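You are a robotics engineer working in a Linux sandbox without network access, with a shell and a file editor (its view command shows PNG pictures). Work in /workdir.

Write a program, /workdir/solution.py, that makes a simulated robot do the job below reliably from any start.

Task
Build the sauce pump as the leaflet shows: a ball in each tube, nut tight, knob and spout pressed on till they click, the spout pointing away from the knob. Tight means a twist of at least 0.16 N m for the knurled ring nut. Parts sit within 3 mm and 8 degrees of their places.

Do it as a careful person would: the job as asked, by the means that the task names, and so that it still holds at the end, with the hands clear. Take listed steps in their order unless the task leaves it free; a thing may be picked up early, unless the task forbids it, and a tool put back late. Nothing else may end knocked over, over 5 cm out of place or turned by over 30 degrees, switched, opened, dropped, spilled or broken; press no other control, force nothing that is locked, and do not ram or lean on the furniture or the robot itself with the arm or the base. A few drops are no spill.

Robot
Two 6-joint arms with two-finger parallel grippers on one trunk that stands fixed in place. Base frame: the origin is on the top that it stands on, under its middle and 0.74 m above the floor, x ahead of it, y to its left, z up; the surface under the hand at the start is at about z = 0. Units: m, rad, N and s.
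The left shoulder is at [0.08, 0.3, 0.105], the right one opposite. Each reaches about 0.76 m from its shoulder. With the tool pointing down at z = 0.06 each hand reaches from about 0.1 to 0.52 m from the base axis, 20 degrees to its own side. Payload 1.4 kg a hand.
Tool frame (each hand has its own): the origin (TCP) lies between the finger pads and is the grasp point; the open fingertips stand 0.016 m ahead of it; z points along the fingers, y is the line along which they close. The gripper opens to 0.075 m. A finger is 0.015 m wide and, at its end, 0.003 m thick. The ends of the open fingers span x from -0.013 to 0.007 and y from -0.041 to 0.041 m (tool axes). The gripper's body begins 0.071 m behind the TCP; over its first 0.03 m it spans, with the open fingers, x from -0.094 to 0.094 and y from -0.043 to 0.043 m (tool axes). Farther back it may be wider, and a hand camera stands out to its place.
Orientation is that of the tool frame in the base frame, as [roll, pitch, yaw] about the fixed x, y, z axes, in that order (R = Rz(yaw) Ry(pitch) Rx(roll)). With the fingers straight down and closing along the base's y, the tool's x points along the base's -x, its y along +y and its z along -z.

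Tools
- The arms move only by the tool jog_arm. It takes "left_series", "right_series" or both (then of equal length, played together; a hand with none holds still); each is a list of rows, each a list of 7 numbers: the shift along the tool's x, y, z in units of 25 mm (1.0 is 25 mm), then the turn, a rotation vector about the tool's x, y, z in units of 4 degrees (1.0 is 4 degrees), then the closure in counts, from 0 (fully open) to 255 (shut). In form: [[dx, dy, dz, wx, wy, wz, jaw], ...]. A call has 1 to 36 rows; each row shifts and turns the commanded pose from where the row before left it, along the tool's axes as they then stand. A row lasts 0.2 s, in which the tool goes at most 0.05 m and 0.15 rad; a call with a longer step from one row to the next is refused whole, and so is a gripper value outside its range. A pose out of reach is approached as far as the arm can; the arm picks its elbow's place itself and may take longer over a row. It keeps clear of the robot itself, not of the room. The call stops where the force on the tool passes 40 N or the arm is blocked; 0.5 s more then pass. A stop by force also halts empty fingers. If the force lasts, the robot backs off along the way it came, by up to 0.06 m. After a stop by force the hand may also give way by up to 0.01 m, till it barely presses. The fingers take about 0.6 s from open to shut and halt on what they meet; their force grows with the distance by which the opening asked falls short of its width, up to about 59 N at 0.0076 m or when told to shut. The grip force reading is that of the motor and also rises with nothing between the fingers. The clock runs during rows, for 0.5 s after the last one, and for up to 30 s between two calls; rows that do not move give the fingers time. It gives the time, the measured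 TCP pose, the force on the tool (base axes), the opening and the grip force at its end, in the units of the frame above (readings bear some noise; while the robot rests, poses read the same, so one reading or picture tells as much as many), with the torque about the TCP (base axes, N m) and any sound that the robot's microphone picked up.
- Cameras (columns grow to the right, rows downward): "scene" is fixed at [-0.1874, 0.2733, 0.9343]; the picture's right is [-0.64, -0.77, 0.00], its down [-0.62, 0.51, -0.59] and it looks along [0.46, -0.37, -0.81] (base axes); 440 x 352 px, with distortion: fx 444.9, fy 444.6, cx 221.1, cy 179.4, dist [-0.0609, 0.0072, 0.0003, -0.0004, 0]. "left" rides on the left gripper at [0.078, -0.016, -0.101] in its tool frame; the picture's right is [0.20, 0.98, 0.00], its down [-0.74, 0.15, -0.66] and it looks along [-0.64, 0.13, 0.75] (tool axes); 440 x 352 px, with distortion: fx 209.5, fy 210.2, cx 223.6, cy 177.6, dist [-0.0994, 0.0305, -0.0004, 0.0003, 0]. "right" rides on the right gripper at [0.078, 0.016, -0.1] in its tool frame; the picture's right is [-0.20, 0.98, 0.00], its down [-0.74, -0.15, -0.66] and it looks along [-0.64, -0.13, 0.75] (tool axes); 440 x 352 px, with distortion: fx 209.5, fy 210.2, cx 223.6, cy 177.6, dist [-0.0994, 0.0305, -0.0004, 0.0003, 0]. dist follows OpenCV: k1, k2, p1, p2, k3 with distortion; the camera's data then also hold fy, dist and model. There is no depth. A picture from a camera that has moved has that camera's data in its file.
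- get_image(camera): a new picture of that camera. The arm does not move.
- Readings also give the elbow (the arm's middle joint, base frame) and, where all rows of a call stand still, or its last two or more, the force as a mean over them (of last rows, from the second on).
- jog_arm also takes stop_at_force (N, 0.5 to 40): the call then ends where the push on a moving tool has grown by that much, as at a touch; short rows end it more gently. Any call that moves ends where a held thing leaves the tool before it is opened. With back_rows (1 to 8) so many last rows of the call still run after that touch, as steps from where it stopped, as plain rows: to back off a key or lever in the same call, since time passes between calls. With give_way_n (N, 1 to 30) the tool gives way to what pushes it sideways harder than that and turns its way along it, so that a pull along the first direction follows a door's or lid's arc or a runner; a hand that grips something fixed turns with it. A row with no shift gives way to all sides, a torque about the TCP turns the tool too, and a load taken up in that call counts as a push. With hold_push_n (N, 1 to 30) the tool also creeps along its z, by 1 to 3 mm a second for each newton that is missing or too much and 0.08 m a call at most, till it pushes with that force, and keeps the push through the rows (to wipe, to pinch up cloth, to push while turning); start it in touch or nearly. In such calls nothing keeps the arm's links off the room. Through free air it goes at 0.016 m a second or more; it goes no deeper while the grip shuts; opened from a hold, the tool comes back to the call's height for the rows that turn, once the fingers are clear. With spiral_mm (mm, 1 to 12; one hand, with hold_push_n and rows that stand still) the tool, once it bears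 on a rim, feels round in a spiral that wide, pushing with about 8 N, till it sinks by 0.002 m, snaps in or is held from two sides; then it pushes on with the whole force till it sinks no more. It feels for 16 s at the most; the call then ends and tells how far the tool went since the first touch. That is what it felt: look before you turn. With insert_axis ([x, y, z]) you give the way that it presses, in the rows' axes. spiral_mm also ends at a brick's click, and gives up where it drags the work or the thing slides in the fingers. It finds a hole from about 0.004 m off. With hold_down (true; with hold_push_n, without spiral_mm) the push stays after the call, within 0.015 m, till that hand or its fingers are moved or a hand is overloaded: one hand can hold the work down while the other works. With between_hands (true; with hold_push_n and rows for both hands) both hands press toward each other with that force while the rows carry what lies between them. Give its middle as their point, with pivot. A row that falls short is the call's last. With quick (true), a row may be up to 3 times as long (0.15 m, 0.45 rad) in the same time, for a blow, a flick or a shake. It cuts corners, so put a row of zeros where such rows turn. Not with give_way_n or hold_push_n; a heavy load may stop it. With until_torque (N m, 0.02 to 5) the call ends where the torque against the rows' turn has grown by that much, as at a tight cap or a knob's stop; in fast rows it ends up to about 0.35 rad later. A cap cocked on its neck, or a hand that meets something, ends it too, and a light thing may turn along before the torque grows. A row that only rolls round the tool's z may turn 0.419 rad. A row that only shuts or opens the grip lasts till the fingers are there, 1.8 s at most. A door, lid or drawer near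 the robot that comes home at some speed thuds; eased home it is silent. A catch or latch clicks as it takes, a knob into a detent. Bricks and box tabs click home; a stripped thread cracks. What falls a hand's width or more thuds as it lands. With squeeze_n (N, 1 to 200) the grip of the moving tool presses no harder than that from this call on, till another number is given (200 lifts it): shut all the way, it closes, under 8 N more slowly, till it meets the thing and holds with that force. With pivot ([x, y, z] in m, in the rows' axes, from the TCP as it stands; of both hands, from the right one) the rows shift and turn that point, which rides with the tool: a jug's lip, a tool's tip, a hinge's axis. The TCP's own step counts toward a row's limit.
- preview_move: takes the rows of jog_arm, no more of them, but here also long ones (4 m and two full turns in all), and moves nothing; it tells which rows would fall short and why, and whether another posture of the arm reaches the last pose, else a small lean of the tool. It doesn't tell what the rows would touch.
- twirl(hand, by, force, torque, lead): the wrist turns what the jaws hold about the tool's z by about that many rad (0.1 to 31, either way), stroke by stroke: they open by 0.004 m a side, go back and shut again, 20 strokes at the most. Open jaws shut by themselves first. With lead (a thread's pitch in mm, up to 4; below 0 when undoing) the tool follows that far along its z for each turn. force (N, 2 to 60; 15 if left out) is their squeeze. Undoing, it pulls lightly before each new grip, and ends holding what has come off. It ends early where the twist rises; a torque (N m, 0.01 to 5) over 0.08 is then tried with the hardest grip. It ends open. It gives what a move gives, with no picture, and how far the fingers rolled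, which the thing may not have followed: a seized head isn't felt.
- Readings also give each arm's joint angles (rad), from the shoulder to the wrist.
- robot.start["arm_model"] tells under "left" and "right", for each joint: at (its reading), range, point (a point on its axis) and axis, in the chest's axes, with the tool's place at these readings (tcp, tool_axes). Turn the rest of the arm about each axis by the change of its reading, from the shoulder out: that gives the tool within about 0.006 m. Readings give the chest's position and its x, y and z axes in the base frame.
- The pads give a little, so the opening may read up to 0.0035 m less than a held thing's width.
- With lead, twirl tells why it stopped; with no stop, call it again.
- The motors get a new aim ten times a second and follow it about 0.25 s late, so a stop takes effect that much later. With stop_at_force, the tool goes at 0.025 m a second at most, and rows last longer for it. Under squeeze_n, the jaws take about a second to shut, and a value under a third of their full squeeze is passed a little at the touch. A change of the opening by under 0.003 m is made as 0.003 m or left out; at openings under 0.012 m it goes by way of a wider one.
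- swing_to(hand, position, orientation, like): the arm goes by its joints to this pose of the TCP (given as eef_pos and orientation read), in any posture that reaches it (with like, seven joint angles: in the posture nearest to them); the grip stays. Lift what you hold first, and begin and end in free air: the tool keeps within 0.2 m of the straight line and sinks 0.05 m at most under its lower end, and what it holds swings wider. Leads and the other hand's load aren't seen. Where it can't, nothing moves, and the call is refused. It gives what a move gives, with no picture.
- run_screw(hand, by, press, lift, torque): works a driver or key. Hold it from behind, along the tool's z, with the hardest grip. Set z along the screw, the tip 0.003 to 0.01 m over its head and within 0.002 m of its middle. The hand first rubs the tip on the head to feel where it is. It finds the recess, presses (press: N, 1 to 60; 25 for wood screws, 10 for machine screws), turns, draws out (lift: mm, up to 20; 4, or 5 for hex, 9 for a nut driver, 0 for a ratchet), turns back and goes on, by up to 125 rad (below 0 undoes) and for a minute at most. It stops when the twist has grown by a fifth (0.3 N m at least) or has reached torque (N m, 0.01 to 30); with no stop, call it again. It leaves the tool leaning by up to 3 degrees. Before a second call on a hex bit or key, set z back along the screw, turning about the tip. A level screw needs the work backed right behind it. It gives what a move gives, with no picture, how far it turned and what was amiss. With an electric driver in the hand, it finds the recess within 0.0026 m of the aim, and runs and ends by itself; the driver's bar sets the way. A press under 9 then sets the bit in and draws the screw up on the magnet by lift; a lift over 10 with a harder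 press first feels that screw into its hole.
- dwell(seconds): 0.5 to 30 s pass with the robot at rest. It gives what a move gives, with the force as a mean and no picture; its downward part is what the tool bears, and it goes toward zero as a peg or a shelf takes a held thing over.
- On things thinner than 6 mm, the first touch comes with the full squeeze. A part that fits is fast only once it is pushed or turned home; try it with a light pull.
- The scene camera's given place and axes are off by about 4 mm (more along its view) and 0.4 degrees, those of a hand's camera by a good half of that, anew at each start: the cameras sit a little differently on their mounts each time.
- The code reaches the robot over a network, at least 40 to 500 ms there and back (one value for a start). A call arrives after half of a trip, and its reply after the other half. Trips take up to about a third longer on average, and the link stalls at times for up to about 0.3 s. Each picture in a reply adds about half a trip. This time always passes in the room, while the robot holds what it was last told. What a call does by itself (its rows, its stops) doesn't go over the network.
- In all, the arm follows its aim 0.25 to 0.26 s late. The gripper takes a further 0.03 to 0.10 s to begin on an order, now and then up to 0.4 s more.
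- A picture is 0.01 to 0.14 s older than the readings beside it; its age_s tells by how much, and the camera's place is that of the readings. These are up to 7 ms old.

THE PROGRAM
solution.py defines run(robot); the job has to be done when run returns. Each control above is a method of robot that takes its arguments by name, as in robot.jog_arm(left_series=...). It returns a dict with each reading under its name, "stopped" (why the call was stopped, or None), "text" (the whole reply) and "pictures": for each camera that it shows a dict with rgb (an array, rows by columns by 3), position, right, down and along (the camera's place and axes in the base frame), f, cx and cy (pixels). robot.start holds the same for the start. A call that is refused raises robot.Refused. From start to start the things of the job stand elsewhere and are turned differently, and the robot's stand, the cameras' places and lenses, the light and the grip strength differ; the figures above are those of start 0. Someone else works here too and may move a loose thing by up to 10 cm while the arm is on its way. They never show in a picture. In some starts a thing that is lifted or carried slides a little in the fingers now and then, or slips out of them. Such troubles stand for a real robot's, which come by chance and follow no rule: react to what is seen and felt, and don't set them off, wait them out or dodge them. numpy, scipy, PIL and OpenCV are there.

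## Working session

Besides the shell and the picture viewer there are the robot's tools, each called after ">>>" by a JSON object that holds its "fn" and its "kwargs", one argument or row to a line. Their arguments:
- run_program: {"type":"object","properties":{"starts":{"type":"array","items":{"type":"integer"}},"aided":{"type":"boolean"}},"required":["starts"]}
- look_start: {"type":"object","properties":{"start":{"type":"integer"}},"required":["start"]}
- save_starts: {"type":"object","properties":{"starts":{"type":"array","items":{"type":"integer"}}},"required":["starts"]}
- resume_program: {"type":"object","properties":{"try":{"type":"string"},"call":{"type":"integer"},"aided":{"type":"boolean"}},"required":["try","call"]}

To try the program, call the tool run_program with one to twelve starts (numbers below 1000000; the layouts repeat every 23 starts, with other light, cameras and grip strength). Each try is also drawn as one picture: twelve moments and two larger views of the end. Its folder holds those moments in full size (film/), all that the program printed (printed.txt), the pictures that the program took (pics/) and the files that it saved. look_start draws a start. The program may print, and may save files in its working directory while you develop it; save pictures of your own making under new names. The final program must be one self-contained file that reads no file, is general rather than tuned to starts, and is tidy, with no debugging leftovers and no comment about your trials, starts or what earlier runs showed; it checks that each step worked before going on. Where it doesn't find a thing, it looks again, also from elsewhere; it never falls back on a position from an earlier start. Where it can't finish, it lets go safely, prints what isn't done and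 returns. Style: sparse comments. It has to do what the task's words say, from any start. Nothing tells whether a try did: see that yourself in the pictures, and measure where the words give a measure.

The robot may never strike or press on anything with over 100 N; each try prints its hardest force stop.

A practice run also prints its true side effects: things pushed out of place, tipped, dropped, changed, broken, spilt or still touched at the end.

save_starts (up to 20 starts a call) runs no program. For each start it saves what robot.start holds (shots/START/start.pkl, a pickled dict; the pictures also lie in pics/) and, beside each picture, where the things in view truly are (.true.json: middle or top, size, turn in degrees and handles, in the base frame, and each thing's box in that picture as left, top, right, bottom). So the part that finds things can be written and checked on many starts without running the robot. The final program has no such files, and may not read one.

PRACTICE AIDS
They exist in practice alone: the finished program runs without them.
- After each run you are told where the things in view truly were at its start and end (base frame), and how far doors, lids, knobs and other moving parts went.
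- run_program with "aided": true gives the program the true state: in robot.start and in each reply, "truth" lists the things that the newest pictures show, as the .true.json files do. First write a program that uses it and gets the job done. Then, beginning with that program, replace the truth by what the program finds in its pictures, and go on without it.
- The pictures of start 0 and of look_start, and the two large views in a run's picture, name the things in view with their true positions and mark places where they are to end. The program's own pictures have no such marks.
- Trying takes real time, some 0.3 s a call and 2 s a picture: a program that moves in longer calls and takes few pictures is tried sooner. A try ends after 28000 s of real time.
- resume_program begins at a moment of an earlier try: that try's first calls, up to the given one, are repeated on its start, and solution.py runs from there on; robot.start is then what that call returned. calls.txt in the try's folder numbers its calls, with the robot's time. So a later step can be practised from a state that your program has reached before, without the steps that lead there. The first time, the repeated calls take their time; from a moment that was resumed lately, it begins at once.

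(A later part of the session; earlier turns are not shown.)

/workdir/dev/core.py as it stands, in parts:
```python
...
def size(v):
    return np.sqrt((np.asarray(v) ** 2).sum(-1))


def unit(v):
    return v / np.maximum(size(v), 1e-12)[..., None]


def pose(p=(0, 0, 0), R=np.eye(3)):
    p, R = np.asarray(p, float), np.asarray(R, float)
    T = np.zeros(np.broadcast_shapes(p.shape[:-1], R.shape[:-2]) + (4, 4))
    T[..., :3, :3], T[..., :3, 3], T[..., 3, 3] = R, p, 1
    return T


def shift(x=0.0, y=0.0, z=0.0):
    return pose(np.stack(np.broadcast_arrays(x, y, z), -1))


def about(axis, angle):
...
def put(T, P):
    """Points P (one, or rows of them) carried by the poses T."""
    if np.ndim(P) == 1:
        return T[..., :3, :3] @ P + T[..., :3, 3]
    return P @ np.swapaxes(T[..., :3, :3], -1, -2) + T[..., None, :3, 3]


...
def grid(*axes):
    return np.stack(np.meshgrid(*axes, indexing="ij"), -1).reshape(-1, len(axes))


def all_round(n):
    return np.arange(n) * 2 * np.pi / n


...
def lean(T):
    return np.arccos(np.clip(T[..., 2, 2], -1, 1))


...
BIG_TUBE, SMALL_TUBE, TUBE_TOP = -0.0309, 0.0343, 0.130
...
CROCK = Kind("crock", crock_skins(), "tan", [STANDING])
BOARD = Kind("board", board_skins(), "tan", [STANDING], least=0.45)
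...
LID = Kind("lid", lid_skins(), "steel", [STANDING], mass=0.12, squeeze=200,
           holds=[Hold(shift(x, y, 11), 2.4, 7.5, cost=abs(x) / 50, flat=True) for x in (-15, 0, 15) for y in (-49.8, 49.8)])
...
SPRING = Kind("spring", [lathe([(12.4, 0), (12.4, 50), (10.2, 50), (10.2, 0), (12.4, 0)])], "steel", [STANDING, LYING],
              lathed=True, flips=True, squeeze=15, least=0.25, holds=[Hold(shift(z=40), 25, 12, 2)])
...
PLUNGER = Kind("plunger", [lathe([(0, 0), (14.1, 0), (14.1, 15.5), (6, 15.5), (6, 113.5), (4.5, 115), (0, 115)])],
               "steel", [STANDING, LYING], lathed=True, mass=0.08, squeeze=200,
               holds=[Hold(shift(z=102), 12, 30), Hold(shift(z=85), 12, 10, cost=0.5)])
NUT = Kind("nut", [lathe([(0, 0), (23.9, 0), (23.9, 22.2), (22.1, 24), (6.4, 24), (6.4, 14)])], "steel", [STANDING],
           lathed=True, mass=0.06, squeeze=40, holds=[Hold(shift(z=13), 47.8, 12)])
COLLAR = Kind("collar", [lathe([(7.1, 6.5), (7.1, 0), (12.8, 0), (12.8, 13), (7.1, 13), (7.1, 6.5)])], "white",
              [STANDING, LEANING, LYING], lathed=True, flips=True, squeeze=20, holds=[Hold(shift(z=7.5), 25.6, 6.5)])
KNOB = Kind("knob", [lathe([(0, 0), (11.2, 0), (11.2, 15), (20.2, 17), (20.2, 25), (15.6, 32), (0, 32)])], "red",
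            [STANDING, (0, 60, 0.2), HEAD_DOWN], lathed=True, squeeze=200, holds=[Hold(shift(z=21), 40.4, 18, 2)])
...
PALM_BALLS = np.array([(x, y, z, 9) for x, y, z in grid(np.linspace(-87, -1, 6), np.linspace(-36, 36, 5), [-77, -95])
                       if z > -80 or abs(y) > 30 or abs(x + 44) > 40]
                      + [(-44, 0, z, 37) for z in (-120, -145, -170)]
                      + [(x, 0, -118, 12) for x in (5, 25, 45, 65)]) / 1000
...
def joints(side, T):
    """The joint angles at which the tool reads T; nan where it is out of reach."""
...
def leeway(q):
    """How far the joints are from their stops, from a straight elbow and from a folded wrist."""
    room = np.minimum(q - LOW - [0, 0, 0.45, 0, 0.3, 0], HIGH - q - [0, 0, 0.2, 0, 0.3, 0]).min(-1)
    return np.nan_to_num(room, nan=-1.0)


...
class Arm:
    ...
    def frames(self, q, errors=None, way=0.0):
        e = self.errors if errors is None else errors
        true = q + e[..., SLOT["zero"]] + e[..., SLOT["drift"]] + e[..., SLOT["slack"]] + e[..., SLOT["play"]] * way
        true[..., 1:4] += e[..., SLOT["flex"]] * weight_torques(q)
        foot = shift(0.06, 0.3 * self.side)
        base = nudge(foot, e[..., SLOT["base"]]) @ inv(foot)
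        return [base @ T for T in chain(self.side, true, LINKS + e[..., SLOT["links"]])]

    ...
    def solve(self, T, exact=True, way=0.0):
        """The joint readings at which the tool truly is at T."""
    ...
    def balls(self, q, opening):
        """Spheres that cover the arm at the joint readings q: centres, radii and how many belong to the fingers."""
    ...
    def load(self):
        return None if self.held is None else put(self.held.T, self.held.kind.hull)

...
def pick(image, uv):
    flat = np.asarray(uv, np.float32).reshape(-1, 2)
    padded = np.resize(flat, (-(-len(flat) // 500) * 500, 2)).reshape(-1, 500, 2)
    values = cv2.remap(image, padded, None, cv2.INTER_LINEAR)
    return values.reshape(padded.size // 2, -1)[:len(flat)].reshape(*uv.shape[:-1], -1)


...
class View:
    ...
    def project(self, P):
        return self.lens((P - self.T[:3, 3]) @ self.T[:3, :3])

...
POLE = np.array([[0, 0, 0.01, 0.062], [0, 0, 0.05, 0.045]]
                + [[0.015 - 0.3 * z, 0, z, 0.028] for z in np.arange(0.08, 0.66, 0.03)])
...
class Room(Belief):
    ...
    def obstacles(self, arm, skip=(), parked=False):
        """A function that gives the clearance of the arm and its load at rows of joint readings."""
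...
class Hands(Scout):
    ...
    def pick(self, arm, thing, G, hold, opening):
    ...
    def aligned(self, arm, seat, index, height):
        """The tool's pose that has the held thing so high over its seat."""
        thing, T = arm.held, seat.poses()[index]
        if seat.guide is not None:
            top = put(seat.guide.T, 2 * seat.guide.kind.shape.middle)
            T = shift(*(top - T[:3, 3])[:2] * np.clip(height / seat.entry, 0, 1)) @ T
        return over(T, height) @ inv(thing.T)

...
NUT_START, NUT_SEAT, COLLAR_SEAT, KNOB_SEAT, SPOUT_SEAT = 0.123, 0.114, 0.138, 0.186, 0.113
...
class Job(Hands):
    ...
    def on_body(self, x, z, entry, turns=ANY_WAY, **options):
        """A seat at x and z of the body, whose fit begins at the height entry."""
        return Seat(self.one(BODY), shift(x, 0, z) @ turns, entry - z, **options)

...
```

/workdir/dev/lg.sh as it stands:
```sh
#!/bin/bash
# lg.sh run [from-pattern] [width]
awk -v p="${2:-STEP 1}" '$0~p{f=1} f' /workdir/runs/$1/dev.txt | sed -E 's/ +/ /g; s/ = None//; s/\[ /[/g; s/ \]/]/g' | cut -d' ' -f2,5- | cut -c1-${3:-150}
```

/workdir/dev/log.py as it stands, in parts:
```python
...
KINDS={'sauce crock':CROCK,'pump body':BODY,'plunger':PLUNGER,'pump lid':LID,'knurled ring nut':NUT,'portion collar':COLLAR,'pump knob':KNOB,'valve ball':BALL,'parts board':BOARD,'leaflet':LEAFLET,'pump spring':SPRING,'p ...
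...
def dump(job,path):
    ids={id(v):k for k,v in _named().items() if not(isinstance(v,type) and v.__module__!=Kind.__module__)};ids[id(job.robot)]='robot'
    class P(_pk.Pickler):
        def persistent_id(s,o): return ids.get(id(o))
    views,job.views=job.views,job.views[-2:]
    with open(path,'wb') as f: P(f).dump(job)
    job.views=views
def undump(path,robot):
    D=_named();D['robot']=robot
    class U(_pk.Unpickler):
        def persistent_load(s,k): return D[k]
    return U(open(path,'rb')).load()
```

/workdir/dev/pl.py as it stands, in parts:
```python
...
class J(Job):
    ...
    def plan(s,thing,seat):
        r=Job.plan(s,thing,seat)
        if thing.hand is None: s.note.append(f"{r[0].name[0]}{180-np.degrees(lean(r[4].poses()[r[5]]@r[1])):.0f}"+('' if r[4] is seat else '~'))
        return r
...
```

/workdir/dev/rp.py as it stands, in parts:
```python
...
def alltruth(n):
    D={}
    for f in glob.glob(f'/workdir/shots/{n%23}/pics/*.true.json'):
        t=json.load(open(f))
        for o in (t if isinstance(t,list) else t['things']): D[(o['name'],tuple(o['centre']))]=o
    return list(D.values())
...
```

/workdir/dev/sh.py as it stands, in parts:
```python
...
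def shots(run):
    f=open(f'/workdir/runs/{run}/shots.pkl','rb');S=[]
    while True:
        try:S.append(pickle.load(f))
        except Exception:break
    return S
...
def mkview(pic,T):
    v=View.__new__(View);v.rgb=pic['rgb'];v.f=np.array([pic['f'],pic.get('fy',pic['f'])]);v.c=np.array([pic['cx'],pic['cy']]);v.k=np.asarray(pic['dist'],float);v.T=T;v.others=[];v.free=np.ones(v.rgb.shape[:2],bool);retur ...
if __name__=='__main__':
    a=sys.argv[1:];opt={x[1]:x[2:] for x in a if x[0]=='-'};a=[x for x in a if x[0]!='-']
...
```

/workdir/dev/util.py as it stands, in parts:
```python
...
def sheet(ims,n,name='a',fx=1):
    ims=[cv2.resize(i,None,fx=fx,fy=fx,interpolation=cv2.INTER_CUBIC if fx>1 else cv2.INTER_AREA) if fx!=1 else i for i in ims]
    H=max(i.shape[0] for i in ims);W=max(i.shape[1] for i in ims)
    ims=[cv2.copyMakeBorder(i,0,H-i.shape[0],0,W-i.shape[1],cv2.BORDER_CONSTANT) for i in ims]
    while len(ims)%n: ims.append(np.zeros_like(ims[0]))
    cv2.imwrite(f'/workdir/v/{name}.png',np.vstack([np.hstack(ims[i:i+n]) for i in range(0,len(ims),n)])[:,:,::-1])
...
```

View /workdir/v/a.png

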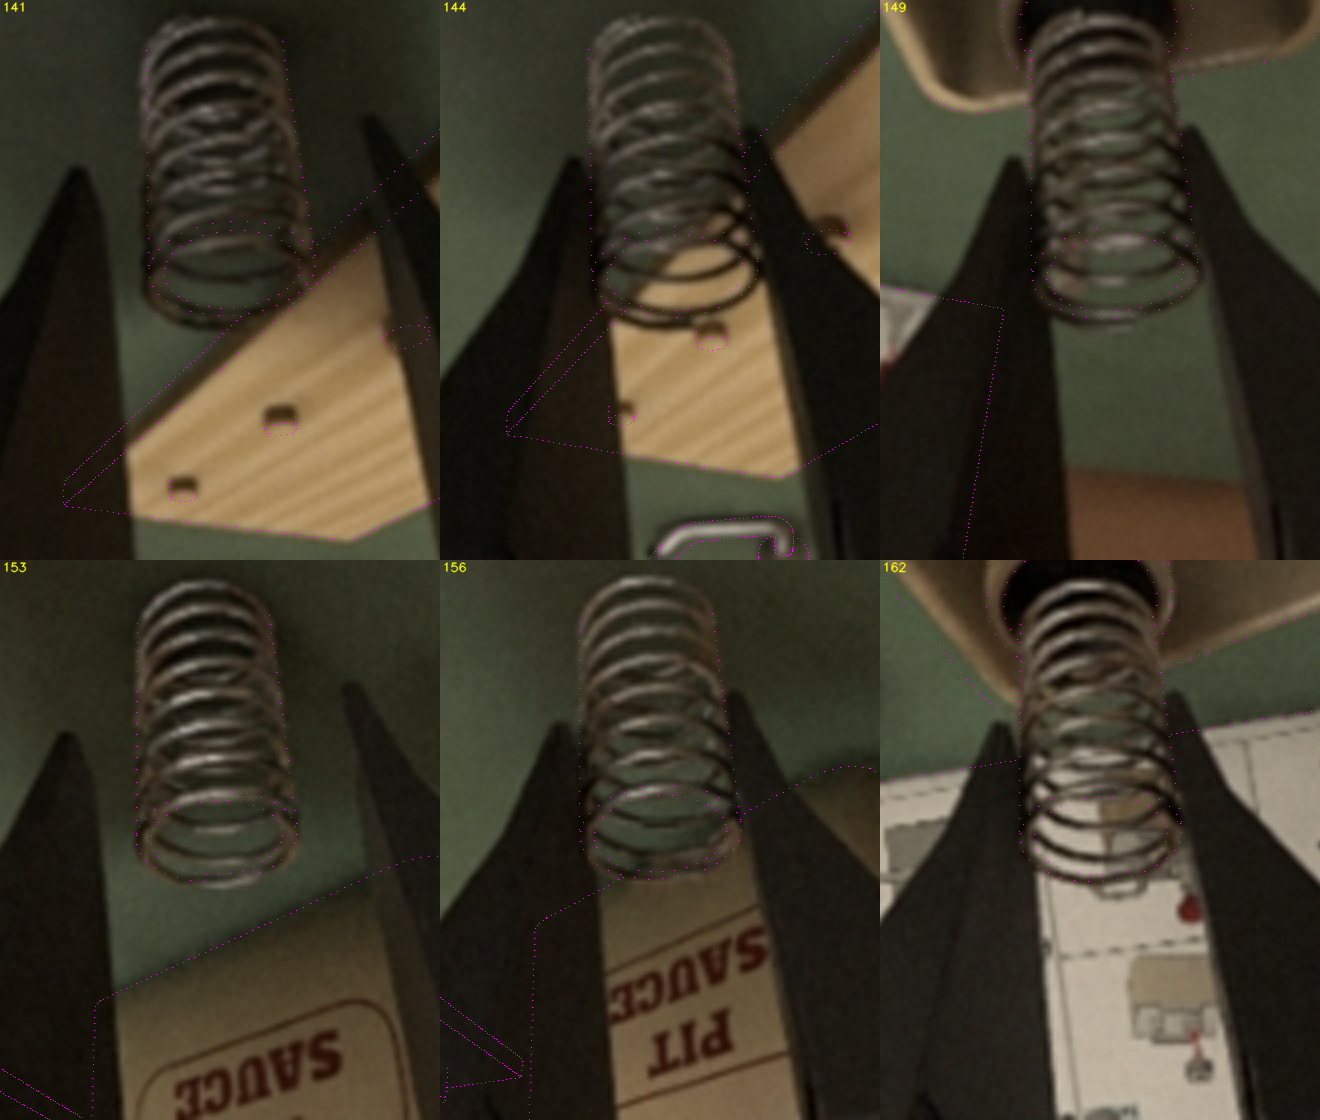

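```bash
cd /workdir && cat src/20_shapes.py; sed -n 1,30p src/10_geometry.py; grep -n "^def \|^class " src/10_geometry.py; cat dev/util.py
```

```text
# ---------------------------------------------------------------- shapes

def circle(r, z, x=0.0, y=0.0, n=32):
    return np.c_[x + r * np.cos(all_round(n)), y + r * np.sin(all_round(n)), np.full(n, z)]


def lathe(profile, x=0.0, y=0.0, n=32):
    return np.array([circle(max(r, 1e-3), z, x, y, n) for r, z in profile])


def rounded(hx, hy, r, z):
    a = np.concatenate([np.linspace(k, k + 1, 6) for k in range(4)]) * np.pi / 2
    sx, sy = np.repeat([1, -1, -1, 1], 6), np.repeat([1, 1, -1, -1], 6)
    return np.c_[sx * (hx - r) + r * np.cos(a), sy * (hy - r) + r * np.sin(a), np.full(24, z)]


def capped(rings):
    ends = [ring.mean(0) + (ring - ring.mean(0)) * 1e-4 for ring in (rings[0], rings[-1])]
    return np.array([ends[0], *rings, ends[1]])


def block(lo, hi):
    ring = np.array([[hi[0], hi[1]], [lo[0], hi[1]], [lo[0], lo[1]], [hi[0], lo[1]]], float)
    return capped([np.c_[ring, np.full(4, z)] for z in (lo[2], hi[2])])


def pipe(path, r, n=16):
    """Rings round a path that lies in the x-z plane."""
    leg = unit(np.diff(path, axis=0))
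    along = unit(np.vstack([leg[:1], leg[:-1] + leg[1:], leg[-1:]]))
    ring = circle(r, 0, n=n)
    return np.array([[x, 0, z] + np.outer(ring[:, 0], [tz, 0, -tx]) + np.outer(ring[:, 1], [0, 1, 0])
                     for (x, z), (tx, tz) in zip(path, along)])


def bent(corners, fillets):
    corners, t = np.array(corners, float), np.linspace(0, 1, 5)[:, None]
    bends = [(1 - t) ** 2 * (b + unit(a - b) * k) + 2 * t * (1 - t) * b + t * t * (b + unit(c - b) * k)
             for a, b, c, k in zip(corners, corners[1:], corners[2:], fillets)]
    return np.vstack([corners[:1], *bends, corners[-1:]])


def spread(a, b, step):
    """For each line from a to b, points about a step apart, and the line that each belongs to."""
    count = np.maximum(np.round(size(b - a) / step), 1).astype(int)
    i = np.repeat(np.arange(len(a)), count)
    part = (np.arange(len(i)) - np.repeat(np.cumsum(count) - count, count) + 0.5) / count[i]
    return a[i] + (b - a)[i] * part[:, None], i, (size(b - a) / count)[i]


def thinned(P, step):
    return P[np.unique(np.round(P / step).astype(int), axis=0, return_index=True)[1]]


class Shape:
    """Skins stretched over rings, with the edges that a camera can see of them."""

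    def __init__(self, skins, layer="fine", step=2.5):
        self.layer, lines, faces = layer, [], []
        for g in skins:
            h = np.roll(g, -1, 1)
            n = unit(np.cross(h[1:] - g[:-1], g[1:] - h[:-1]))
            wide = size(h - g) > 0.05
            lines.append([v[wide[1:-1]] for v in (g[1:-1], h[1:-1], n[:-1], n[1:])])
            lines.append([v[wide[1:] & wide[:-1]] for v in (g[:-1], g[1:], n, np.roll(n, 1, 1))])
            faces += [np.stack(t, 2).reshape(-1, 3, 3) for t in ((g[:-1], h[:-1], h[1:]), (g[:-1], h[1:], g[1:]))]
        a, b, n1, n2 = (np.vstack(v) for v in zip(*lines))
        folded = (n1 * n2).sum(1) < 0.99999
        a, b, n1, n2 = a[folded], b[folded], n1[folded], n2[folded]
        self.P, i, self.length = spread(a / 1000, b / 1000, step / 1000)
        self.tangent, self.n1, self.n2 = unit(b - a)[i], n1[i], n2[i]
        self.sharp = (self.n1 * self.n2).sum(1) < 0.8
        faces = np.vstack(faces) / 1000
        n = np.cross(faces[:, 1] - faces[:, 0], faces[:, 2] - faces[:, 0])
        self.faces, self.normals, self.areas = (v[size(n) > 1e-7] for v in (faces, unit(n), size(n) / 2))
        self.middle = (self.P.min(0) + self.P.max(0)) / 2
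        self.radius = size(self.P - self.middle).max()

    def surface(self, n):
        """Points strewn evenly over the shape, with their normals."""
        i = RANDOM.choice(len(self.faces), n, p=self.areas / self.areas.sum())
        return (RANDOM.dirichlet(np.ones(3), n)[..., None] * self.faces[i]).sum(1), self.normals[i]

    def hides(self, eye, P, slack=0.0015):
        """Which of the points P the shape hides from the eye, all in the shape's frame."""
        rays = P - eye
        far = size(rays)
        near = size(np.cross(rays, self.middle - eye)) < self.radius * far
        hidden = np.zeros(len(P), bool)
        if near.any():
            faces = self.faces[((eye - self.faces[:, 0]) * self.normals).sum(1) > 1e-5] - eye
            w = np.linalg.inv(faces).transpose(2, 0, 1).astype(np.float32) @ rays[near].T.astype(np.float32)
            hidden[near] = ((w.min(0) >= 0) & (w.sum(0) > 1 + slack / far[near])).any(0)
        return hidden

    def edges(self, eye):
        front1, front2 = (((eye - self.P) * n).sum(1) > 0 for n in (self.n1, self.n2))
        i = np.flatnonzero((front1 != front2) | (self.sharp & front1))
        return i[~self.hides(eye, self.P[i])]


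"""Builds the sauce pump.

The hand cameras fit the outlines of the parts. One Kalman filter holds the parts' places together with the
errors of the arms, so every picture also calibrates the arm that took it. Lengths are in m, shapes in mm.
"""
import contextlib
import functools

import cv2
import numpy as np
from scipy.linalg import block_diag
from scipy.sparse.csgraph import dijkstra
from scipy.spatial import ConvexHull, cKDTree
from scipy.spatial.transform import Rotation

cv2.setNumThreads(1)
RANDOM = np.random.default_rng(0)
UP = np.array([0.0, 0.0, 1.0])


class Trouble(Exception):
    """A step went wrong in a way that a new attempt may mend."""


# ---------------------------------------------------------------- geometry

def size(v):
    return np.sqrt((np.asarray(v) ** 2).sum(-1))


21:class Trouble(Exception):
27:def size(v):
31:def unit(v):
35:def pose(p=(0, 0, 0), R=np.eye(3)):
42:def shift(x=0.0, y=0.0, z=0.0):
46:def about(axis, angle):
56:def inv(T):
61:def put(T, P):
68:def rotation(v):
72:def nudge(T, x):
77:def gap(A, B):
84:def lever(r):
91:def grid(*axes):
95:def all_round(n):
99:def globe(n):
104:def yaw(T):
108:def lean(T):
import pickle,cv2,numpy as np,glob
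np.set_printoptions(precision=4,suppress=True,linewidth=170)
def load(run):
    if isinstance(run,int): run=glob.glob(f'/workdir/runs/{run:03d}_*')[0]
    f=open(run+'/log.pkl','rb');L=[]
    while True:
        try: L.append(pickle.load(f))
        except (EOFError,pickle.UnpicklingError): break
        for p in ((L[-1][2] or {}).get('pictures') or {}).values():
            if p['rgb'].ndim<3: p['rgb']=cv2.imdecode(p['rgb'],1)
    return L
def sheet(ims,n,name='a',fx=1):
    ims=[cv2.resize(i,None,fx=fx,fy=fx,interpolation=cv2.INTER_CUBIC if fx>1 else cv2.INTER_AREA) if fx!=1 else i for i in ims]
    H=max(i.shape[0] for i in ims);W=max(i.shape[1] for i in ims)
    ims=[cv2.copyMakeBorder(i,0,H-i.shape[0],0,W-i.shape[1],cv2.BORDER_CONSTANT) for i in ims]
    while len(ims)%n: ims.append(np.zeros_like(ims[0]))
    cv2.imwrite(f'/workdir/v/{name}.png',np.vstack([np.hstack(ims[i:i+n]) for i in range(0,len(ims),n)])[:,:,::-1])
def label(im,t):
    im=np.ascontiguousarray(im).copy();cv2.putText(im,str(t),(2,11),0,0.4,(255,255,0),1,cv2.LINE_AA);return im
```

```bash
cd /workdir/dev && cat > spb.py <<'E'
from sh import *
import os
D=[]
for run in ['020_start1','020_start3','020_start4','020_start5','020_start6','020_start8','016_start1','016_start3','016_start4','016_start5']:
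    L=load('/workdir/runs/'+run);S={s[0]:s for s in shots(run)}
    tr=None;rows=[]
    for n,s in S.items():
        th=[(k,T) for k,T in s[2]];sp=[T for k,T in th if k=='spring']
        if not sp or L[n][0]!='get_image' or n<30 or abs(sp[0][2,3]-.005)>.008 or lean(sp[0])>.1: continue
        t={o['name']:o for o in L[n][2]['truth']}
        if 'pump spring' not in t or t['pump spring']['tilt']>1: continue
        # map truth to believed frame by the upright things in view
        A=[];B=[]
        for o in L[n][2]['truth']:
            K=KINDS[o['name']]
            if K in (KNOB,NUT,COLLAR,PLUNGER,BOARD,CROCK,LID) and o['tilt']<1 and o['foot_top_z'][0]<.012:
                c=[T[:2,3] for k,T in th if k==K.name and size(T[:2,3]-o['centre'][:2])<.012]
                if c: A.append(o['centre'][:2]);B.append(c[0])
        if len(A)<2: continue
        A=np.array(A);B=np.array(B);p=np.array(t['pump spring']['centre'][:2])
        a=A-A.mean(0);b=B-B.mean(0);an=(a[:,0]*b[:,1]-a[:,1]*b[:,0]).sum()/((a*b).sum()+.01)
        p=B.mean(0)+about(2,an)[:2,:2]@(p-A.mean(0))
        pic=list(L[n][2]['pictures'].values())[0]
        D.append((run,n,pic,s[1],shift(*p,sp[0][2,3]),sp[0]))
pickle.dump(D,open('/tmp/spb.pkl','wb'));print(len(D))
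for run,n,pic,C,T,B in D:
    d=C[:3,3]-T[:3,3]
    if size(d)<.2: u=unit(d[:2]);e=(B-T)[:2,3]*1000;print(run,n,'dist %.2f elev %.0f'%(size(d),np.degrees(np.arcsin(d[2]/size(d)))),'toward %.1f across %.1f'%(e@u,e@[-u[1],u[0]]))
E
./py spb.py
```

```text
Traceback (most recent call last):
  File "/workdir/dev/spb.py", line 15, in <module>
    K=KINDS[o['name']]
      ~~~~~^^^^^^^^^^^
KeyError: 'smoky sauce bottle'
```

```bash
cd /workdir/dev && sed -i "s/K=KINDS\[o\['name'\]\]/K=KINDS.get(o['name'])/" spb.py && ./py spb.py
```

```text
299
020_start1 90 dist 0.19 elev 44 toward 3.2 across 0.7
020_start1 95 dist 0.19 elev 44 toward 3.2 across 0.8
020_start1 112 dist 0.18 elev 56 toward -3.0 across -1.7
020_start1 115 dist 0.16 elev 51 toward -3.2 across -1.5
020_start1 120 dist 0.15 elev 45 toward -3.3 across -1.2
020_start1 123 dist 0.17 elev 52 toward -3.1 across -1.1
020_start1 139 dist 0.18 elev 52 toward 2.9 across -0.1
020_start1 141 dist 0.16 elev 48 toward 2.9 across -0.0
020_start3 163 dist 0.18 elev 46 toward -0.8 across 1.0
020_start3 168 dist 0.18 elev 45 toward -0.7 across 1.0
020_start3 173 dist 0.18 elev 47 toward -0.6 across 1.0
020_start3 178 dist 0.16 elev 43 toward -0.6 across 1.0
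020_start3 183 dist 0.16 elev 42 toward -0.6 across 1.0
020_start3 188 dist 0.16 elev 45 toward -0.5 across 1.0
020_start4 79 dist 0.17 elev 58 toward -0.9 across -0.9
020_start4 85 dist 0.18 elev 52 toward -0.8 across -1.6
020_start5 52 dist 0.19 elev 78 toward -0.7 across -0.3
020_start5 57 dist 0.18 elev 78 toward -0.7 across -0.3
020_start5 60 dist 0.18 elev 78 toward -0.7 across -0.3
020_start5 148 dist 0.18 elev 51 toward 2.1 across -0.8
020_start5 153 dist 0.16 elev 48 toward 2.8 across -0.8
020_start8 86 dist 0.18 elev 57 toward 1.9 across -0.0
020_start8 88 dist 0.16 elev 51 toward 1.9 across -0.1
020_start8 93 dist 0.14 elev 45 toward 1.9 across -0.2
020_start8 98 dist 0.14 elev 45 toward 1.9 across -0.2
020_start8 101 dist 0.16 elev 50 toward 1.9 across -0.3
016_start1 69 dist 0.16 elev 67 toward 0.0 across -0.9
016_start1 71 dist 0.14 elev 62 toward -0.1 across -0.9
016_start1 74 dist 0.12 elev 58 toward -0.1 across -0.9
016_start1 77 dist 0.15 elev 63 toward -0.1 across -0.9
016_start1 93 dist 0.19 elev 43 toward 0.4 across 1.1
016_start1 111 dist 0.18 elev 53 toward 0.7 across 0.9
016_start1 114 dist 0.16 elev 49 toward 0.6 across 0.9
016_start3 151 dist 0.18 elev 46 toward -1.6 across -0.2
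016_start3 156 dist 0.16 elev 43 toward -1.6 across -0.2
016_start3 161 dist 0.16 elev 43 toward -1.6 across -0.2
016_start4 72 dist 0.17 elev 56 toward -0.6 across 0.7
016_start4 74 dist 0.14 elev 52 toward -0.5 across 0.7
016_start4 76 dist 0.13 elev 48 toward -0.6 across 0.7
016_start4 78 dist 0.12 elev 48 toward -0.5 across 0.7
016_start4 81 dist 0.15 elev 56 toward -0.5 across 0.7
016_start4 114 dist 0.17 elev 46 toward -0.7 across 0.2
016_start4 116 dist 0.15 elev 44 toward -0.7 across 0.2
016_start5 57 dist 0.18 elev 78 toward -3.8 across -0.3
```

```bash
cd /workdir/dev && ./py - <<'E'
from sh import *
ims=[]
for run,n,box in (('020_start5',162,(185,105,265,225)),('020_start1',149,(190,105,270,225)),('020_start4',97,(165,20,220,95))):
    L=load('/workdir/runs/'+run);pic=list(L[n][2]['pictures'].values())[0]
    im=pic['rgb'][box[1]:box[3],box[0]:box[2]].astype(float);im=(255*(im/im.max())**.6).astype(np.uint8)
    f=660/im.shape[0];ims.append(cv2.resize(im,None,fx=f,fy=f,interpolation=cv2.INTER_CUBIC))
sheet(ims,3)
E
```

```text
(no output)
```

View /workdir/v/a.png

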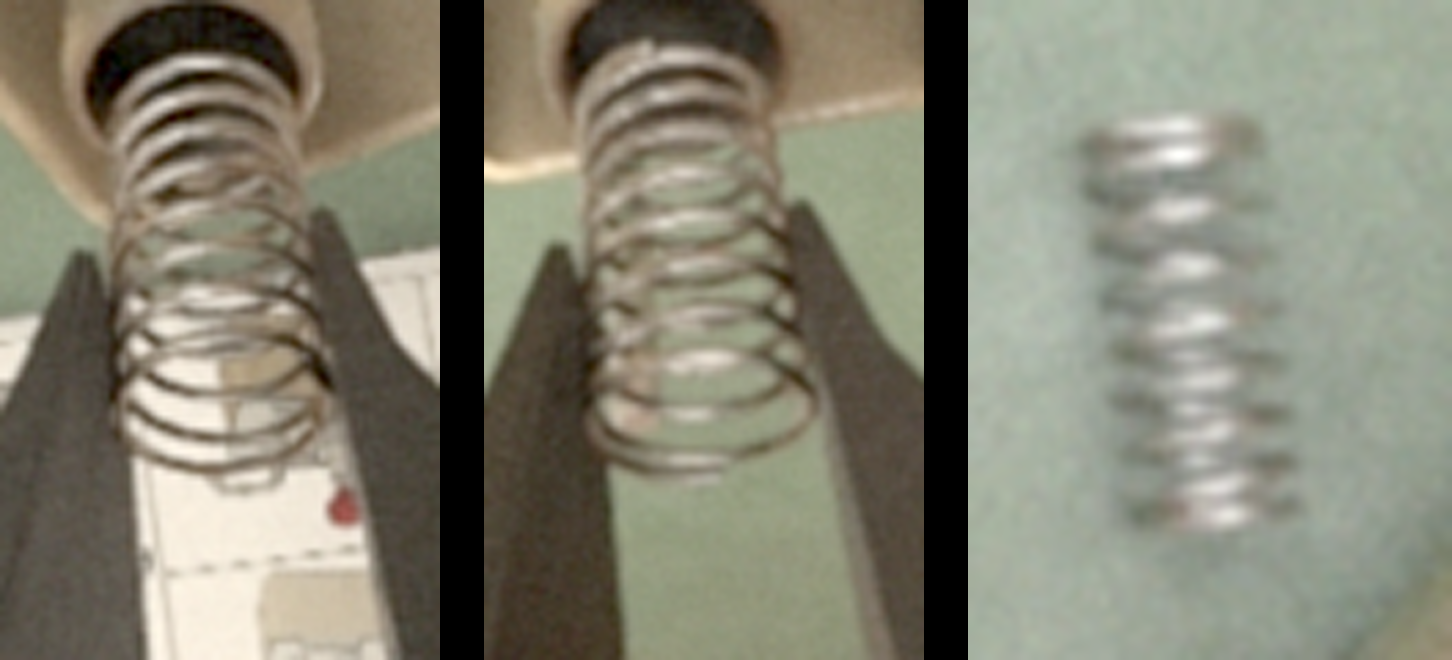

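```bash
cd /workdir/dev && cat > hx.py <<'E'
from sh import *
from scipy.optimize import minimize
D=pickle.load(open('/tmp/spb.pkl','rb'));YAW={}
for run in {d[0] for d in D}:
    YAW[run]=[o['yaw'] for o in alltruth(int(run.split('start')[1])) if o['name']=='pump spring'][0]
def ridge(rgb,s=0.9):
    t=cv2.GaussianBlur(np.log(rgb.astype(np.float32)+25).mean(2),(0,0),s)
    xx,yy,xy=(cv2.Sobel(t,-1,*d)/4 for d in((2,0),(0,2),(1,1)))
    return np.dstack([xx,yy,xy])
V=[]
for run,n,pic,C,T,B in D:
    if size(C[:3,3]-T[:3,3])<.19 and not any(v[3]==run and size(v[0].T[:3,3]-C[:3,3])<.015 for v in V):
        v=mkview(pic,C);uv=v.project(put(T,SPRING.hull))
        if uv[:,1].max()<240 and uv[:,1].min()>5 and uv[:,0].min()>5 and uv[:,0].max()<435:
            v.k=np.asarray(pic['dist'],float);V.append((v,ridge(v.rgb),T@about(2,np.radians(YAW[run])),run,n))
print(len(V))
def helix(p,hand,n=300):
    R,N,c,pe,z0,ph=p;t=np.linspace(0,N,n);z=np.interp(t,[0,c,N-c,N],[z0,z0+c*pe,50-z0-c*pe,50-z0]);a=hand*2*np.pi*t+ph
    return np.c_[R*np.cos(a),R*np.sin(a),z]/1000
SH=grid(np.arange(-2,2.1,.5),np.arange(-2,2.1,.5),[0])/1000
def vs(v,H,T,P):
    uv=v.project(put(T,P)+SH[:,None]);t=unit(np.gradient(uv,axis=1));h=pick(H,uv)
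    nn=h[...,0]*t[...,1]**2+h[...,1]*t[...,0]**2-2*h[...,2]*t[...,0]*t[...,1]
    return -nn.mean(1)
def score(p,hand): P=helix(p,hand);return np.mean([vs(v,H,T,P).max() for v,H,T,*_ in V])*1000
if __name__=='__main__':
  R=[]
  for hand in(1,-1):
    for N in(7,7.5,8,8.5,9):
      for c in (.01,.5,1):
        for ph in(0,1.57,3.14,4.71):
            p=[11.7,N,c,1.6,.8,ph];R.append((score(p,hand),hand,p))
  R.sort(reverse=True)
  for r in R[:8]: print(r)
  for r in R[:3]:
    m=minimize(lambda p:-score(p,r[1]),r[2],method='Nelder-Mead',options=dict(maxfev=250,initial_simplex=r[2]+np.vstack([np.zeros(6),np.diag([.4,.2,.2,.6,.4,.4])])));print(-m.fun,r[1],m.x)
E
time ./py hx.py
```

```text
15
(np.float64(48.26593319885315), 1, [11.7, 7, 0.01, 1.6, 0.8, 3.14])
(np.float64(48.06686629055517), -1, [11.7, 7, 0.01, 1.6, 0.8, 4.71])
(np.float64(48.03695079472279), -1, [11.7, 7, 0.01, 1.6, 0.8, 0])
(np.float64(46.75742234117), 1, [11.7, 7.5, 0.01, 1.6, 0.8, 1.57])
(np.float64(45.29624123300249), 1, [11.7, 8, 0.5, 1.6, 0.8, 0])
(np.float64(44.67655082131518), 1, [11.7, 7, 0.01, 1.6, 0.8, 4.71])
(np.float64(44.672831539709605), -1, [11.7, 8, 0.5, 1.6, 0.8, 3.14])
(np.float64(44.23596387702636), 1, [11.7, 8, 0.5, 1.6, 0.8, 1.57])
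64.06430598580768 1 [12.199  6.555 -0.523  2.845  1.188  3.505]
53.43375154033743 -1 [12.167  7.058 -0.048  1.878  0.85   4.36 ]
56.282635403776254 -1 [12.09   7.001 -0.099  1.896  1.029 -0.147]
real	0m22.672s
user	0m21.994s
sys	0m0.120s
```

```bash
cd /workdir/dev && cat > hx2.py <<'E'
from hx import *
import hx
hx.SH=grid(np.arange(-1.5,1.6,.5),np.arange(-1.5,1.6,.5),[0])/1000
PH=all_round(12)
def helix2(R,pitch,hand,ph,lo=8,hi=42,n=160):
    z=np.linspace(lo,hi,n);a=hand*2*np.pi*(z-25)/pitch+ph
    return np.c_[R*np.cos(a),R*np.sin(a),z]/1000
for hand in (1,-1):
  for pitch in (5.5,6,6.4,6.8,7.2,7.6,8):
    S=np.array([[vs(v,H,T,helix2(12,pitch,hand,ph)).max() for ph in PH] for v,H,T,*_ in V])*1000
    print(hand,pitch,S.max(1).mean().round(1),S.mean(0).max().round(1),S.argmax(1))
print([v[3][-6:]+':'+str(YAW[v[3]]) for v in V])
E
time ./py hx2.py
```

```text
15
1 5.5 22.5 20.2 [ 4 10 11  8  8  0  8  2 11  3  3  8  3  3  5]
1 6 38.4 36.0 [ 9 10 10 11  1  5  1  1 10  0  0  4  8  2  0]
1 6.4 59.6 55.0 [ 8  8  9 10  2  7  0  0 10 10 11 11  0  0 11]
1 6.8 64.5 61.4 [ 8  8 10 10  7  8 11  0  1 10  0  0  0  0 11]
1 7.2 52.3 49.7 [ 8  8 11 10 10  7  0  5  4  0  0 10  5  5  3]
1 7.6 40.2 35.8 [ 8  9  9  8  0  4  0  5  4  8 10  9  2  5 11]
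1 8 32.9 28.1 [ 9  8  6  7  0  5 11  6  3  7  4 11  3  2  0]
-1 5.5 21.1 19.6 [9 9 5 9 8 1 8 1 8 9 3 9 1 7 6]
-1 6 33.1 28.4 [ 3 10  8  2  8  7  3  4  1  0  4 11  2 10 11]
-1 6.4 55.1 43.8 [ 4  2  8  8  8  4  3  3  1  2  6  6  2 10 11]
-1 6.8 63.1 51.4 [ 5  1  6  8  7  6  3  2 11  1  4  5  1  7  7]
-1 7.2 53.2 45.2 [ 5  0  6  6  0  7  6 11 10  0  4  3  7  5  7]
-1 7.6 40.3 33.5 [ 4  2  3  9 11  8  4 11  7  4  6  6 11  5  9]
-1 8 32.4 25.2 [ 2  1 11  9  3  8  5 11  8  6  6  6 11  9 11]
['start1:148.0', 'start1:148.0', 'start3:-92.0', 'start3:-92.0', 'start4:24.0', 'start4:24.0', 'start5:-61.0', 'start5:-61.0', 'start1:148.0', 'start1:148.0', 'start3:-92.0', 'start3:-92.0', 'start4:24.0', 'start4:24.0', 'start4:24.0']
real	0m2.423s
user	0m2.109s
sys	0m0.092s
```

```bash
cd /workdir && for r in 020_start1 020_start3 020_start5 020_start8 016_start1 016_start3; do echo "-- $r"; awk '/STEP/{printf "\n%s %s:", $7,$8} /> sink/{printf " |"} / height /{printf " %d", $NF*1000+0.5}' runs/$r/dev.txt | grep "|" | cut -c1-150; done
cat > /tmp/r1.py <<'E'
from rp import *
import time,cProfile,pstats
for run in ('020_start1','020_start5'):
    j=undump(f'/workdir/runs/{run}/fail.pkl',None)
    arm=j.arms[1];th=arm.held
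    turns = np.radians(np.arange(-130, 131, 10))
    seat = j.on_body(SMALL_TUBE, SPOUT_SEAT + 0.001, TUBE_TOP, about(2, turns), cost=0.3 * abs(turns))
    a,G,hold,op,to,idx=j.plan(th,seat)
    goal=arm.solve(j.aligned(arm,to,idx,to.clear+.012))
    cl=j.obstacles(arm);load=arm.load()
    for name,q in (('start',arm.goal),('goal',goal)):
        T=arm.frames(q)[3];low=put(T,load)[:,2].min();c,r,f=arm.balls(q[None],.03)
        print(name,'lowest',low,'arm low',(c[0,:-7,2]-r[:-7]).min(),'floor0',low-.1,cl(q[None],load=load,floor=max(low-.1,0)))
    t=time.time();cl(np.linspace(arm.goal,goal,50),load=load);print('t50',time.time()-t)
E
dev/py /tmp/r1.py
```

```text
-- 020_start1
body in: | 31 21 | 21 8 3
ball in: | 5 3
ball in: | 4 2
spring : | 30 24 24 23 23 23 23 23 | 29 23 22 23 23 23 23 23 | 30 23 23 23 23 23 23 23 | 30 22 22 22 22 22 22 22 | 30 22 22 22 22 22 22 22 | 31 22 22 
plunger : | 47 37 | 37 23 10 3
lid : | 5 3 | 31 21 | 21 8 3
nut on: | 62 50 | 50 33 17 2 0
first collar: | 61 51 | 51 37 24 11 3
second collar: | 48 38 | 38 24 10 1
knob on: | 15 6 | 6 3
-- 020_start3
body in: | 29 21 12 | 12 1
ball in: | 5 0
ball in: | 5 0
spring : | 32 23 22 23 23 22 22 22 | 28 22 21 20 | 20 7 1
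plunger : | 50 39 34 | 34 19 9 3
lid : | 30 22 | 22 7 1
nut on: | 58 48 | 48 32 15 2
first collar: | 61 51 | 51 38 26 11 0
second collar: | 48 43 42 42 32 | 32 16 3
knob on: | 15 10 10 10 2 | 2 2
spout on: | 22 12 6 | 6 0
-- 020_start5
body in: | 31 20 | 20 6 0
ball in: | 4 -1
ball in: | 5 2
spring : | 30 26 26 25 25 24 24 23 | 30 21 21 21 21 21 21 21 | 21 17 17 13 14 12 12 11 | 29 21 17 | 17 2 0
plunger : | 46 39 32 | 32 16 0
lid : | 31 23 12 | 12 1
nut on: | 62 53 45 | 45 31 15 5
first collar: | 61 53 48 | 48 34 21 10 4
second collar: | 50 42 36 | 36 21 7 2
knob on: | 14 9 9 10 2 | 2 1
-- 020_start8
body in: | 30 23 15 | 15 3
ball in: | 4 0
-- 016_start1
-- 016_start3
start lowest 0.032912303114088895 arm low 0.035260987321688676 floor0 -0.06708769688591111 [0.031]
goal lowest 0.1485949585572949 arm low 0.10821070404685669 floor0 0.0485949585572949 [0.01]
t50 0.08123517036437988
start lowest 0.029408895238954604 arm low 0.03314739801266216 floor0 -0.07059110476104541 [0.024]
goal lowest 0.15262566151025087 arm low 0.1435133433187501 floor0 0.05262566151025086 [0.01]
t50 0.11322712898254395
```

```bash
cd /workdir && dev/py - <<'E'
from sh import *
L=load('/workdir/runs/020_start4')
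for n in (179,180,181,182):
    r=L[n][2];print(n,L[n][0],{k:(len(v) if isinstance(v,list) else v) for k,v in L[n][1].items()},r.get('stopped'))
    for h in('left','right'):
        if h+'_eef_pos' in r: print('  ',h,r[h+'_eef_pos'],r[h+'_orientation'],r[h+'_joint angles'],r[h+'_ft_force'])
j=undump('/workdir/runs/020_start4/fail.pkl',None)
a=j.arms[0];c,r,f=a.balls(a.q[None],a.width);c=c[0]
print(a.q,j.obstacles(a)(a.q[None]))
d=size(c[:,None]-POLE[:,:3])-r[:,None]-POLE[:,3];i=np.unravel_index(d.argmin(),d.shape);print('pole',d.min(),c[i[0]],i,len(r))
b=j.arms[1];c2,r2,_=b.balls(b.q[None],b.width);print('other',(size(c[:,None]-c2[0])-r[:,None]-r2).min())
d=size(c[:f+len(PALM_BALLS)+1,None]-c[-14:])-r[:f+len(PALM_BALLS)+1,None]-r[-14:];i=np.unravel_index(d.argmin(),d.shape);print('self',d.min(),c[i[0]],i,f,len(PALM_BALLS))
print('cam',c[f+len(PALM_BALLS)])
E
```

```text
179 jog_arm {'right_series': 5} None
   left [-0.0175, 0.1907, 0.0954] [2.676, -0.232, 1.747] [2.176, 0.056, 0.0, 2.051, 1.524, 1.745, 0.77] [2.4, 1.7, -0.7]
   right [0.2258, 0.0908, 0.2075] [2.365, -0.014, -2.672] [0.871, 0.426, 0.0, 1.189, 1.173, 0.864, 0.538] [1.5, 3.3, 0.7]
180 get_image {'camera': 'right'} None
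181 jog_arm {'right_series': 22} None
   left [-0.0176, 0.1905, 0.0955] [2.676, -0.232, 1.747] [2.176, 0.056, 0.0, 2.051, 1.524, 1.745, 0.77] [1.9, 1.0, 0.5]
   right [0.2431, -0.4092, 0.2557] [-3.126, 0.45, 2.656] [-0.532, -0.325, 0.0, 1.566, 1.45, 1.567, -0.042] [0.9, 1.5, -1.0]
182 jog_arm {'left_series': 23} stopped in row 23 (left hand): the arm was blocked (hand on the robot's body); the commanded pose is now the measured one
   left [0.0119, 0.2065, 0.0769] [-2.424, -0.489, -0.464] [2.468, 0.248, 0.0, 2.175, 1.562, 1.616, -0.932] [-1.3, 1.5, 9.8]
   right [0.2432, -0.4091, 0.2556] [-3.126, 0.448, 2.657] [-0.532, -0.325, 0.0, 1.566, 1.45, 1.566, -0.044] [0.3, -0.8, 0.5]
[ 2.467  0.248  2.174  1.561  1.617 -0.932] [0.009]
pole 0.08807616387754141 [-0.154  0.119  0.213] (np.int64(168), np.int64(7)) 185
other 0.3441786363968375
self -0.008007910761935938 [-0.112  0.153  0.168] (np.int64(162), np.int64(6)) 112 55
cam [0.029 0.142 0.196]
```

```bash
cd /workdir && dev/lg.sh 020_start1 "STEP 8" 165 | awk '/STEP 9/{exit}1' | grep -E "stroke|TEXT|round_grip|TROUBLE" | cut -c1-100; dev/py - <<'E'
from sh import *
L=load('/workdir/runs/020_start1')
for n in range(440,520):
    r=L[n][2]
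    if L[n][0]=='get_image':
        o=[o for o in r['truth'] if 'nut' in o['name']];print(n,[(p['yaw'],p['foot_top_z']) for p in o])
    elif n>485: print(n,len(L[n][1].get('right_series',[])),r['right_gripper_width'],r['right_gripper_force'],r['right_wrist_torque'],r['right_ft_force'],r['stopped'] and 'STOP')
E
```

```text
349 round_grip nut . 0.048 . = (right .) T[0.3 -1.9 -0.4]l168y-83 13
361 stroke right . = (False 12)
371 stroke right . = (False 12)
382 stroke right . = (False 12)
394 stroke right . = (False 12)
404 stroke right . = (False 12)
414 stroke right . = (False 12)
426 stroke right . = (False 12)
438 stroke right . = (False 12)
448 stroke right . = (False 12)
458 stroke right . = (False 12)
468 stroke right . = (False 12)
479 stroke right . = (False 12)
491 stroke right . = (False 12)
502 TEXT stopped in row 4 (right hand): the held thing left the tool; the commanded pose is now the 
502 !! stroke the right arm stopped in row 4 (right hand): the held thing left the tool; the command
503 TROUBLE the right arm stopped in row 4 (right hand): the held thing left the tool; the commanded
505 round_grip nut . 0.048 . = (right .) T[0.3 -2. -0.2]l174y-83 13
516 stroke right . = (True 6)
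442 [(-138.0, [0.125, 0.149])]
452 [(132.0, [0.124, 0.148])]
462 [(42.0, [0.124, 0.148])]
473 [(-48.0, [0.123, 0.147])]
483 [(-137.0, [0.122, 0.146])]
486 2 0.0458 25.6 [-0.04, 0.17, 0.25] [1.1, 1.2, 6.1] None
487 4 0.0464 29.6 [-0.02, 0.14, 0.42] [0.4, -0.6, 2.9] None
488 2 0.0458 26.4 [-0.03, 0.07, 0.19] [0.5, 1.2, 3.8] None
489 4 0.0458 31.7 [0.02, 0.02, 0.5] [0.9, -2.7, 1.3] None
490 2 0.0438 28.0 [0.02, -0.02, 0.33] [1.6, -0.8, 2.1] None
491 2 0.0429 29.0 [0.12, 0.04, 0.21] [-1.3, -3.3, -2.1] None
492 1 0.0621 0.0 [0.07, 0.0, 0.01] [-0.7, -2.3, -2.3] None
493 15 0.0621 0.1 [-0.07, -0.03, -0.03] [0.4, 0.6, 1.3] None
494 9 0.0621 0.1 [-0.09, -0.02, -0.06] [1.3, 3.5, 2.4] None
495 [(-146.0, [0.122, 0.146])]
496 9 0.0621 0.1 [0.05, 0.0, -0.06] [-1.1, -1.4, -1.2] None
497 [(-146.0, [0.122, 0.146])]
498 2 0.0461 29.2 [-0.08, 0.12, 0.02] [0.7, 0.2, -0.2] None
499 5 0.0458 27.6 [0.0, 0.12, 0.15] [1.4, 3.8, 4.2] None
500 2 0.0451 28.0 [-0.05, 0.02, 0.42] [2.5, 2.5, 5.8] None
501 2 0.0358 26.9 [0.22, -0.09, 0.0] [-0.3, 1.3, 3.2] None
502 4 0.0 38.8 [0.07, -0.04, 0.01] [0.0, -0.5, -0.8] STOP
503 1 0.0618 0.1 [0.09, -0.03, 0.0] [0.5, -0.4, -0.4] None
504 0 0.0618 0.0 [0.09, -0.04, 0.02] [0.2, -0.1, -0.4] None
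505 0 0.0618 0.0 [0.05, -0.05, -0.06] [-1.8, -0.4, -2.0] None
506 17 0.0618 0.1 [0.0, -0.06, -0.08] [-1.8, -2.9, -2.2] None
507 [(-146.0, [0.122, 0.146])]
508 10 0.0618 0.1 [-0.03, 0.04, 0.01] [1.6, 2.1, 0.8] None
509 9 0.0618 0.0 [-0.04, 0.01, 0.04] [1.4, 2.1, 1.3] None
510 [(-146.0, [0.122, 0.146])]
511 2 0.0464 29.6 [-0.18, 0.17, -0.01] [1.4, 1.4, 1.3] None
512 5 0.0464 30.0 [0.07, 0.08, 0.43] [-2.4, -3.5, 1.0] None
513 2 0.0458 26.5 [0.09, -0.03, 0.23] [-1.4, -3.2, 0.3] None
514 2 0.0461 28.4 [-0.08, 0.09, 0.55] [-1.5, -1.2, 0.9] None
515 2 0.0464 30.9 [0.01, 0.06, 0.5] [-0.1, 0.6, 4.1] None
516 2 0.0464 30.3 [0.11, -0.03, 0.03] [-2.3, -3.7, -0.3] None
517 1 0.0624 0.0 [0.01, 0.01, -0.02] [0.3, 0.1, -0.6] None
518 6 0.0624 0.0 [0.06, -0.05, 0.01] [-3.5, -4.1, -6.3] None
519 [(-147.0, [0.122, 0.146])]
```

```bash
cd /workdir && dev/py - <<'E'
from sh import *
for run in ('020_start4',):
  L=load('/workdir/runs/'+run);A=None
  for n,(f,a,r) in enumerate(L):
    if f=='swing_to' and a['hand']=='left': A=pose(a['position'],Rotation.from_euler('xyz',a['orientation']).as_matrix());print(n,'swing')
    if f=='jog_arm' and 'left_series' in a:
        Q=[]
        for row in a['left_series']: A=A@pose(np.array(row[:3])*.025,Rotation.from_rotvec(np.radians(4)*np.array(row[3:6])).as_matrix());Q.append(joints(1,A))
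        q=np.delete(r['left_joint angles'],2)
        if n>100: print(n,len(Q),'aim',Q[-1],'got',q,'minleeway',leeway(np.array(Q)).min().round(2))
        if n>100 and abs(q-Q[-1]).max()>.2: print(r['text'][:400]);print(np.array(Q)[::3]);break
E
```

```text
1 swing
107 36 aim [ 1.623  0.813  0.564  1.107  1.649 -1.78 ] got [ 1.499  0.724  0.642  1.127  1.639 -1.667] minleeway 0.08
108 2 aim [ 1.673  0.843  0.538  1.098  1.651 -1.824] got [ 1.501  0.724  0.642  1.127  1.639 -1.667] minleeway 0.05
110 15 aim [ 1.081  0.022  1.706  1.085  1.971 -1.887] got [ 0.93  -0.113  1.796  1.243  1.918 -1.726] minleeway 0.12
112 9 aim [ 1.169  0.219  1.322  1.471  1.735 -1.206] got [ 1.     0.056  1.485  1.527  1.674 -1.084] minleeway 0.06
114 27 aim [-0.405 -0.386  1.633  1.442  1.564  0.007] got [ 0.7   -0.061  1.557  1.531  1.66  -0.934] minleeway 0.08
time: 274.4
left_eef_pos: [0.2795, 0.1804, 0.2085]
left_orientation: [2.997, -0.002, 1.513]
left_ft_force: [1.6, -2.6, 2.9]
left_wrist_torque: [0.07, -0.02, -0.05]
left_gripper_width: 0.0336
left_gripper_force: 0.1
left_joint angles: [0.7, -0.061, 0.0, 1.557, 1.531, 1.66, -0.934]
left_elbow: [0.063, 0.2971, 0.3693]
left hand out of reach, approached as far as the arm can: row 5 (row 5: joint 4 at 
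[[ 1.104  0.187  1.35   1.459  1.729 -1.164]
 [ 0.924  0.118  1.384  1.455  1.71  -1.024]
 [ 0.773  0.061  1.412  1.453  1.693 -0.907]
 [ 0.585 -0.01   1.448  1.451  1.673 -0.761]
 [ 0.377 -0.089  1.487  1.448  1.65  -0.6  ]
 [ 0.17  -0.168  1.525  1.446  1.627 -0.439]
 [-0.019 -0.239  1.561  1.444  1.606 -0.292]
 [-0.17  -0.297  1.589  1.442  1.59  -0.175]
 [-0.35  -0.365  1.623  1.442  1.57  -0.036]]
```

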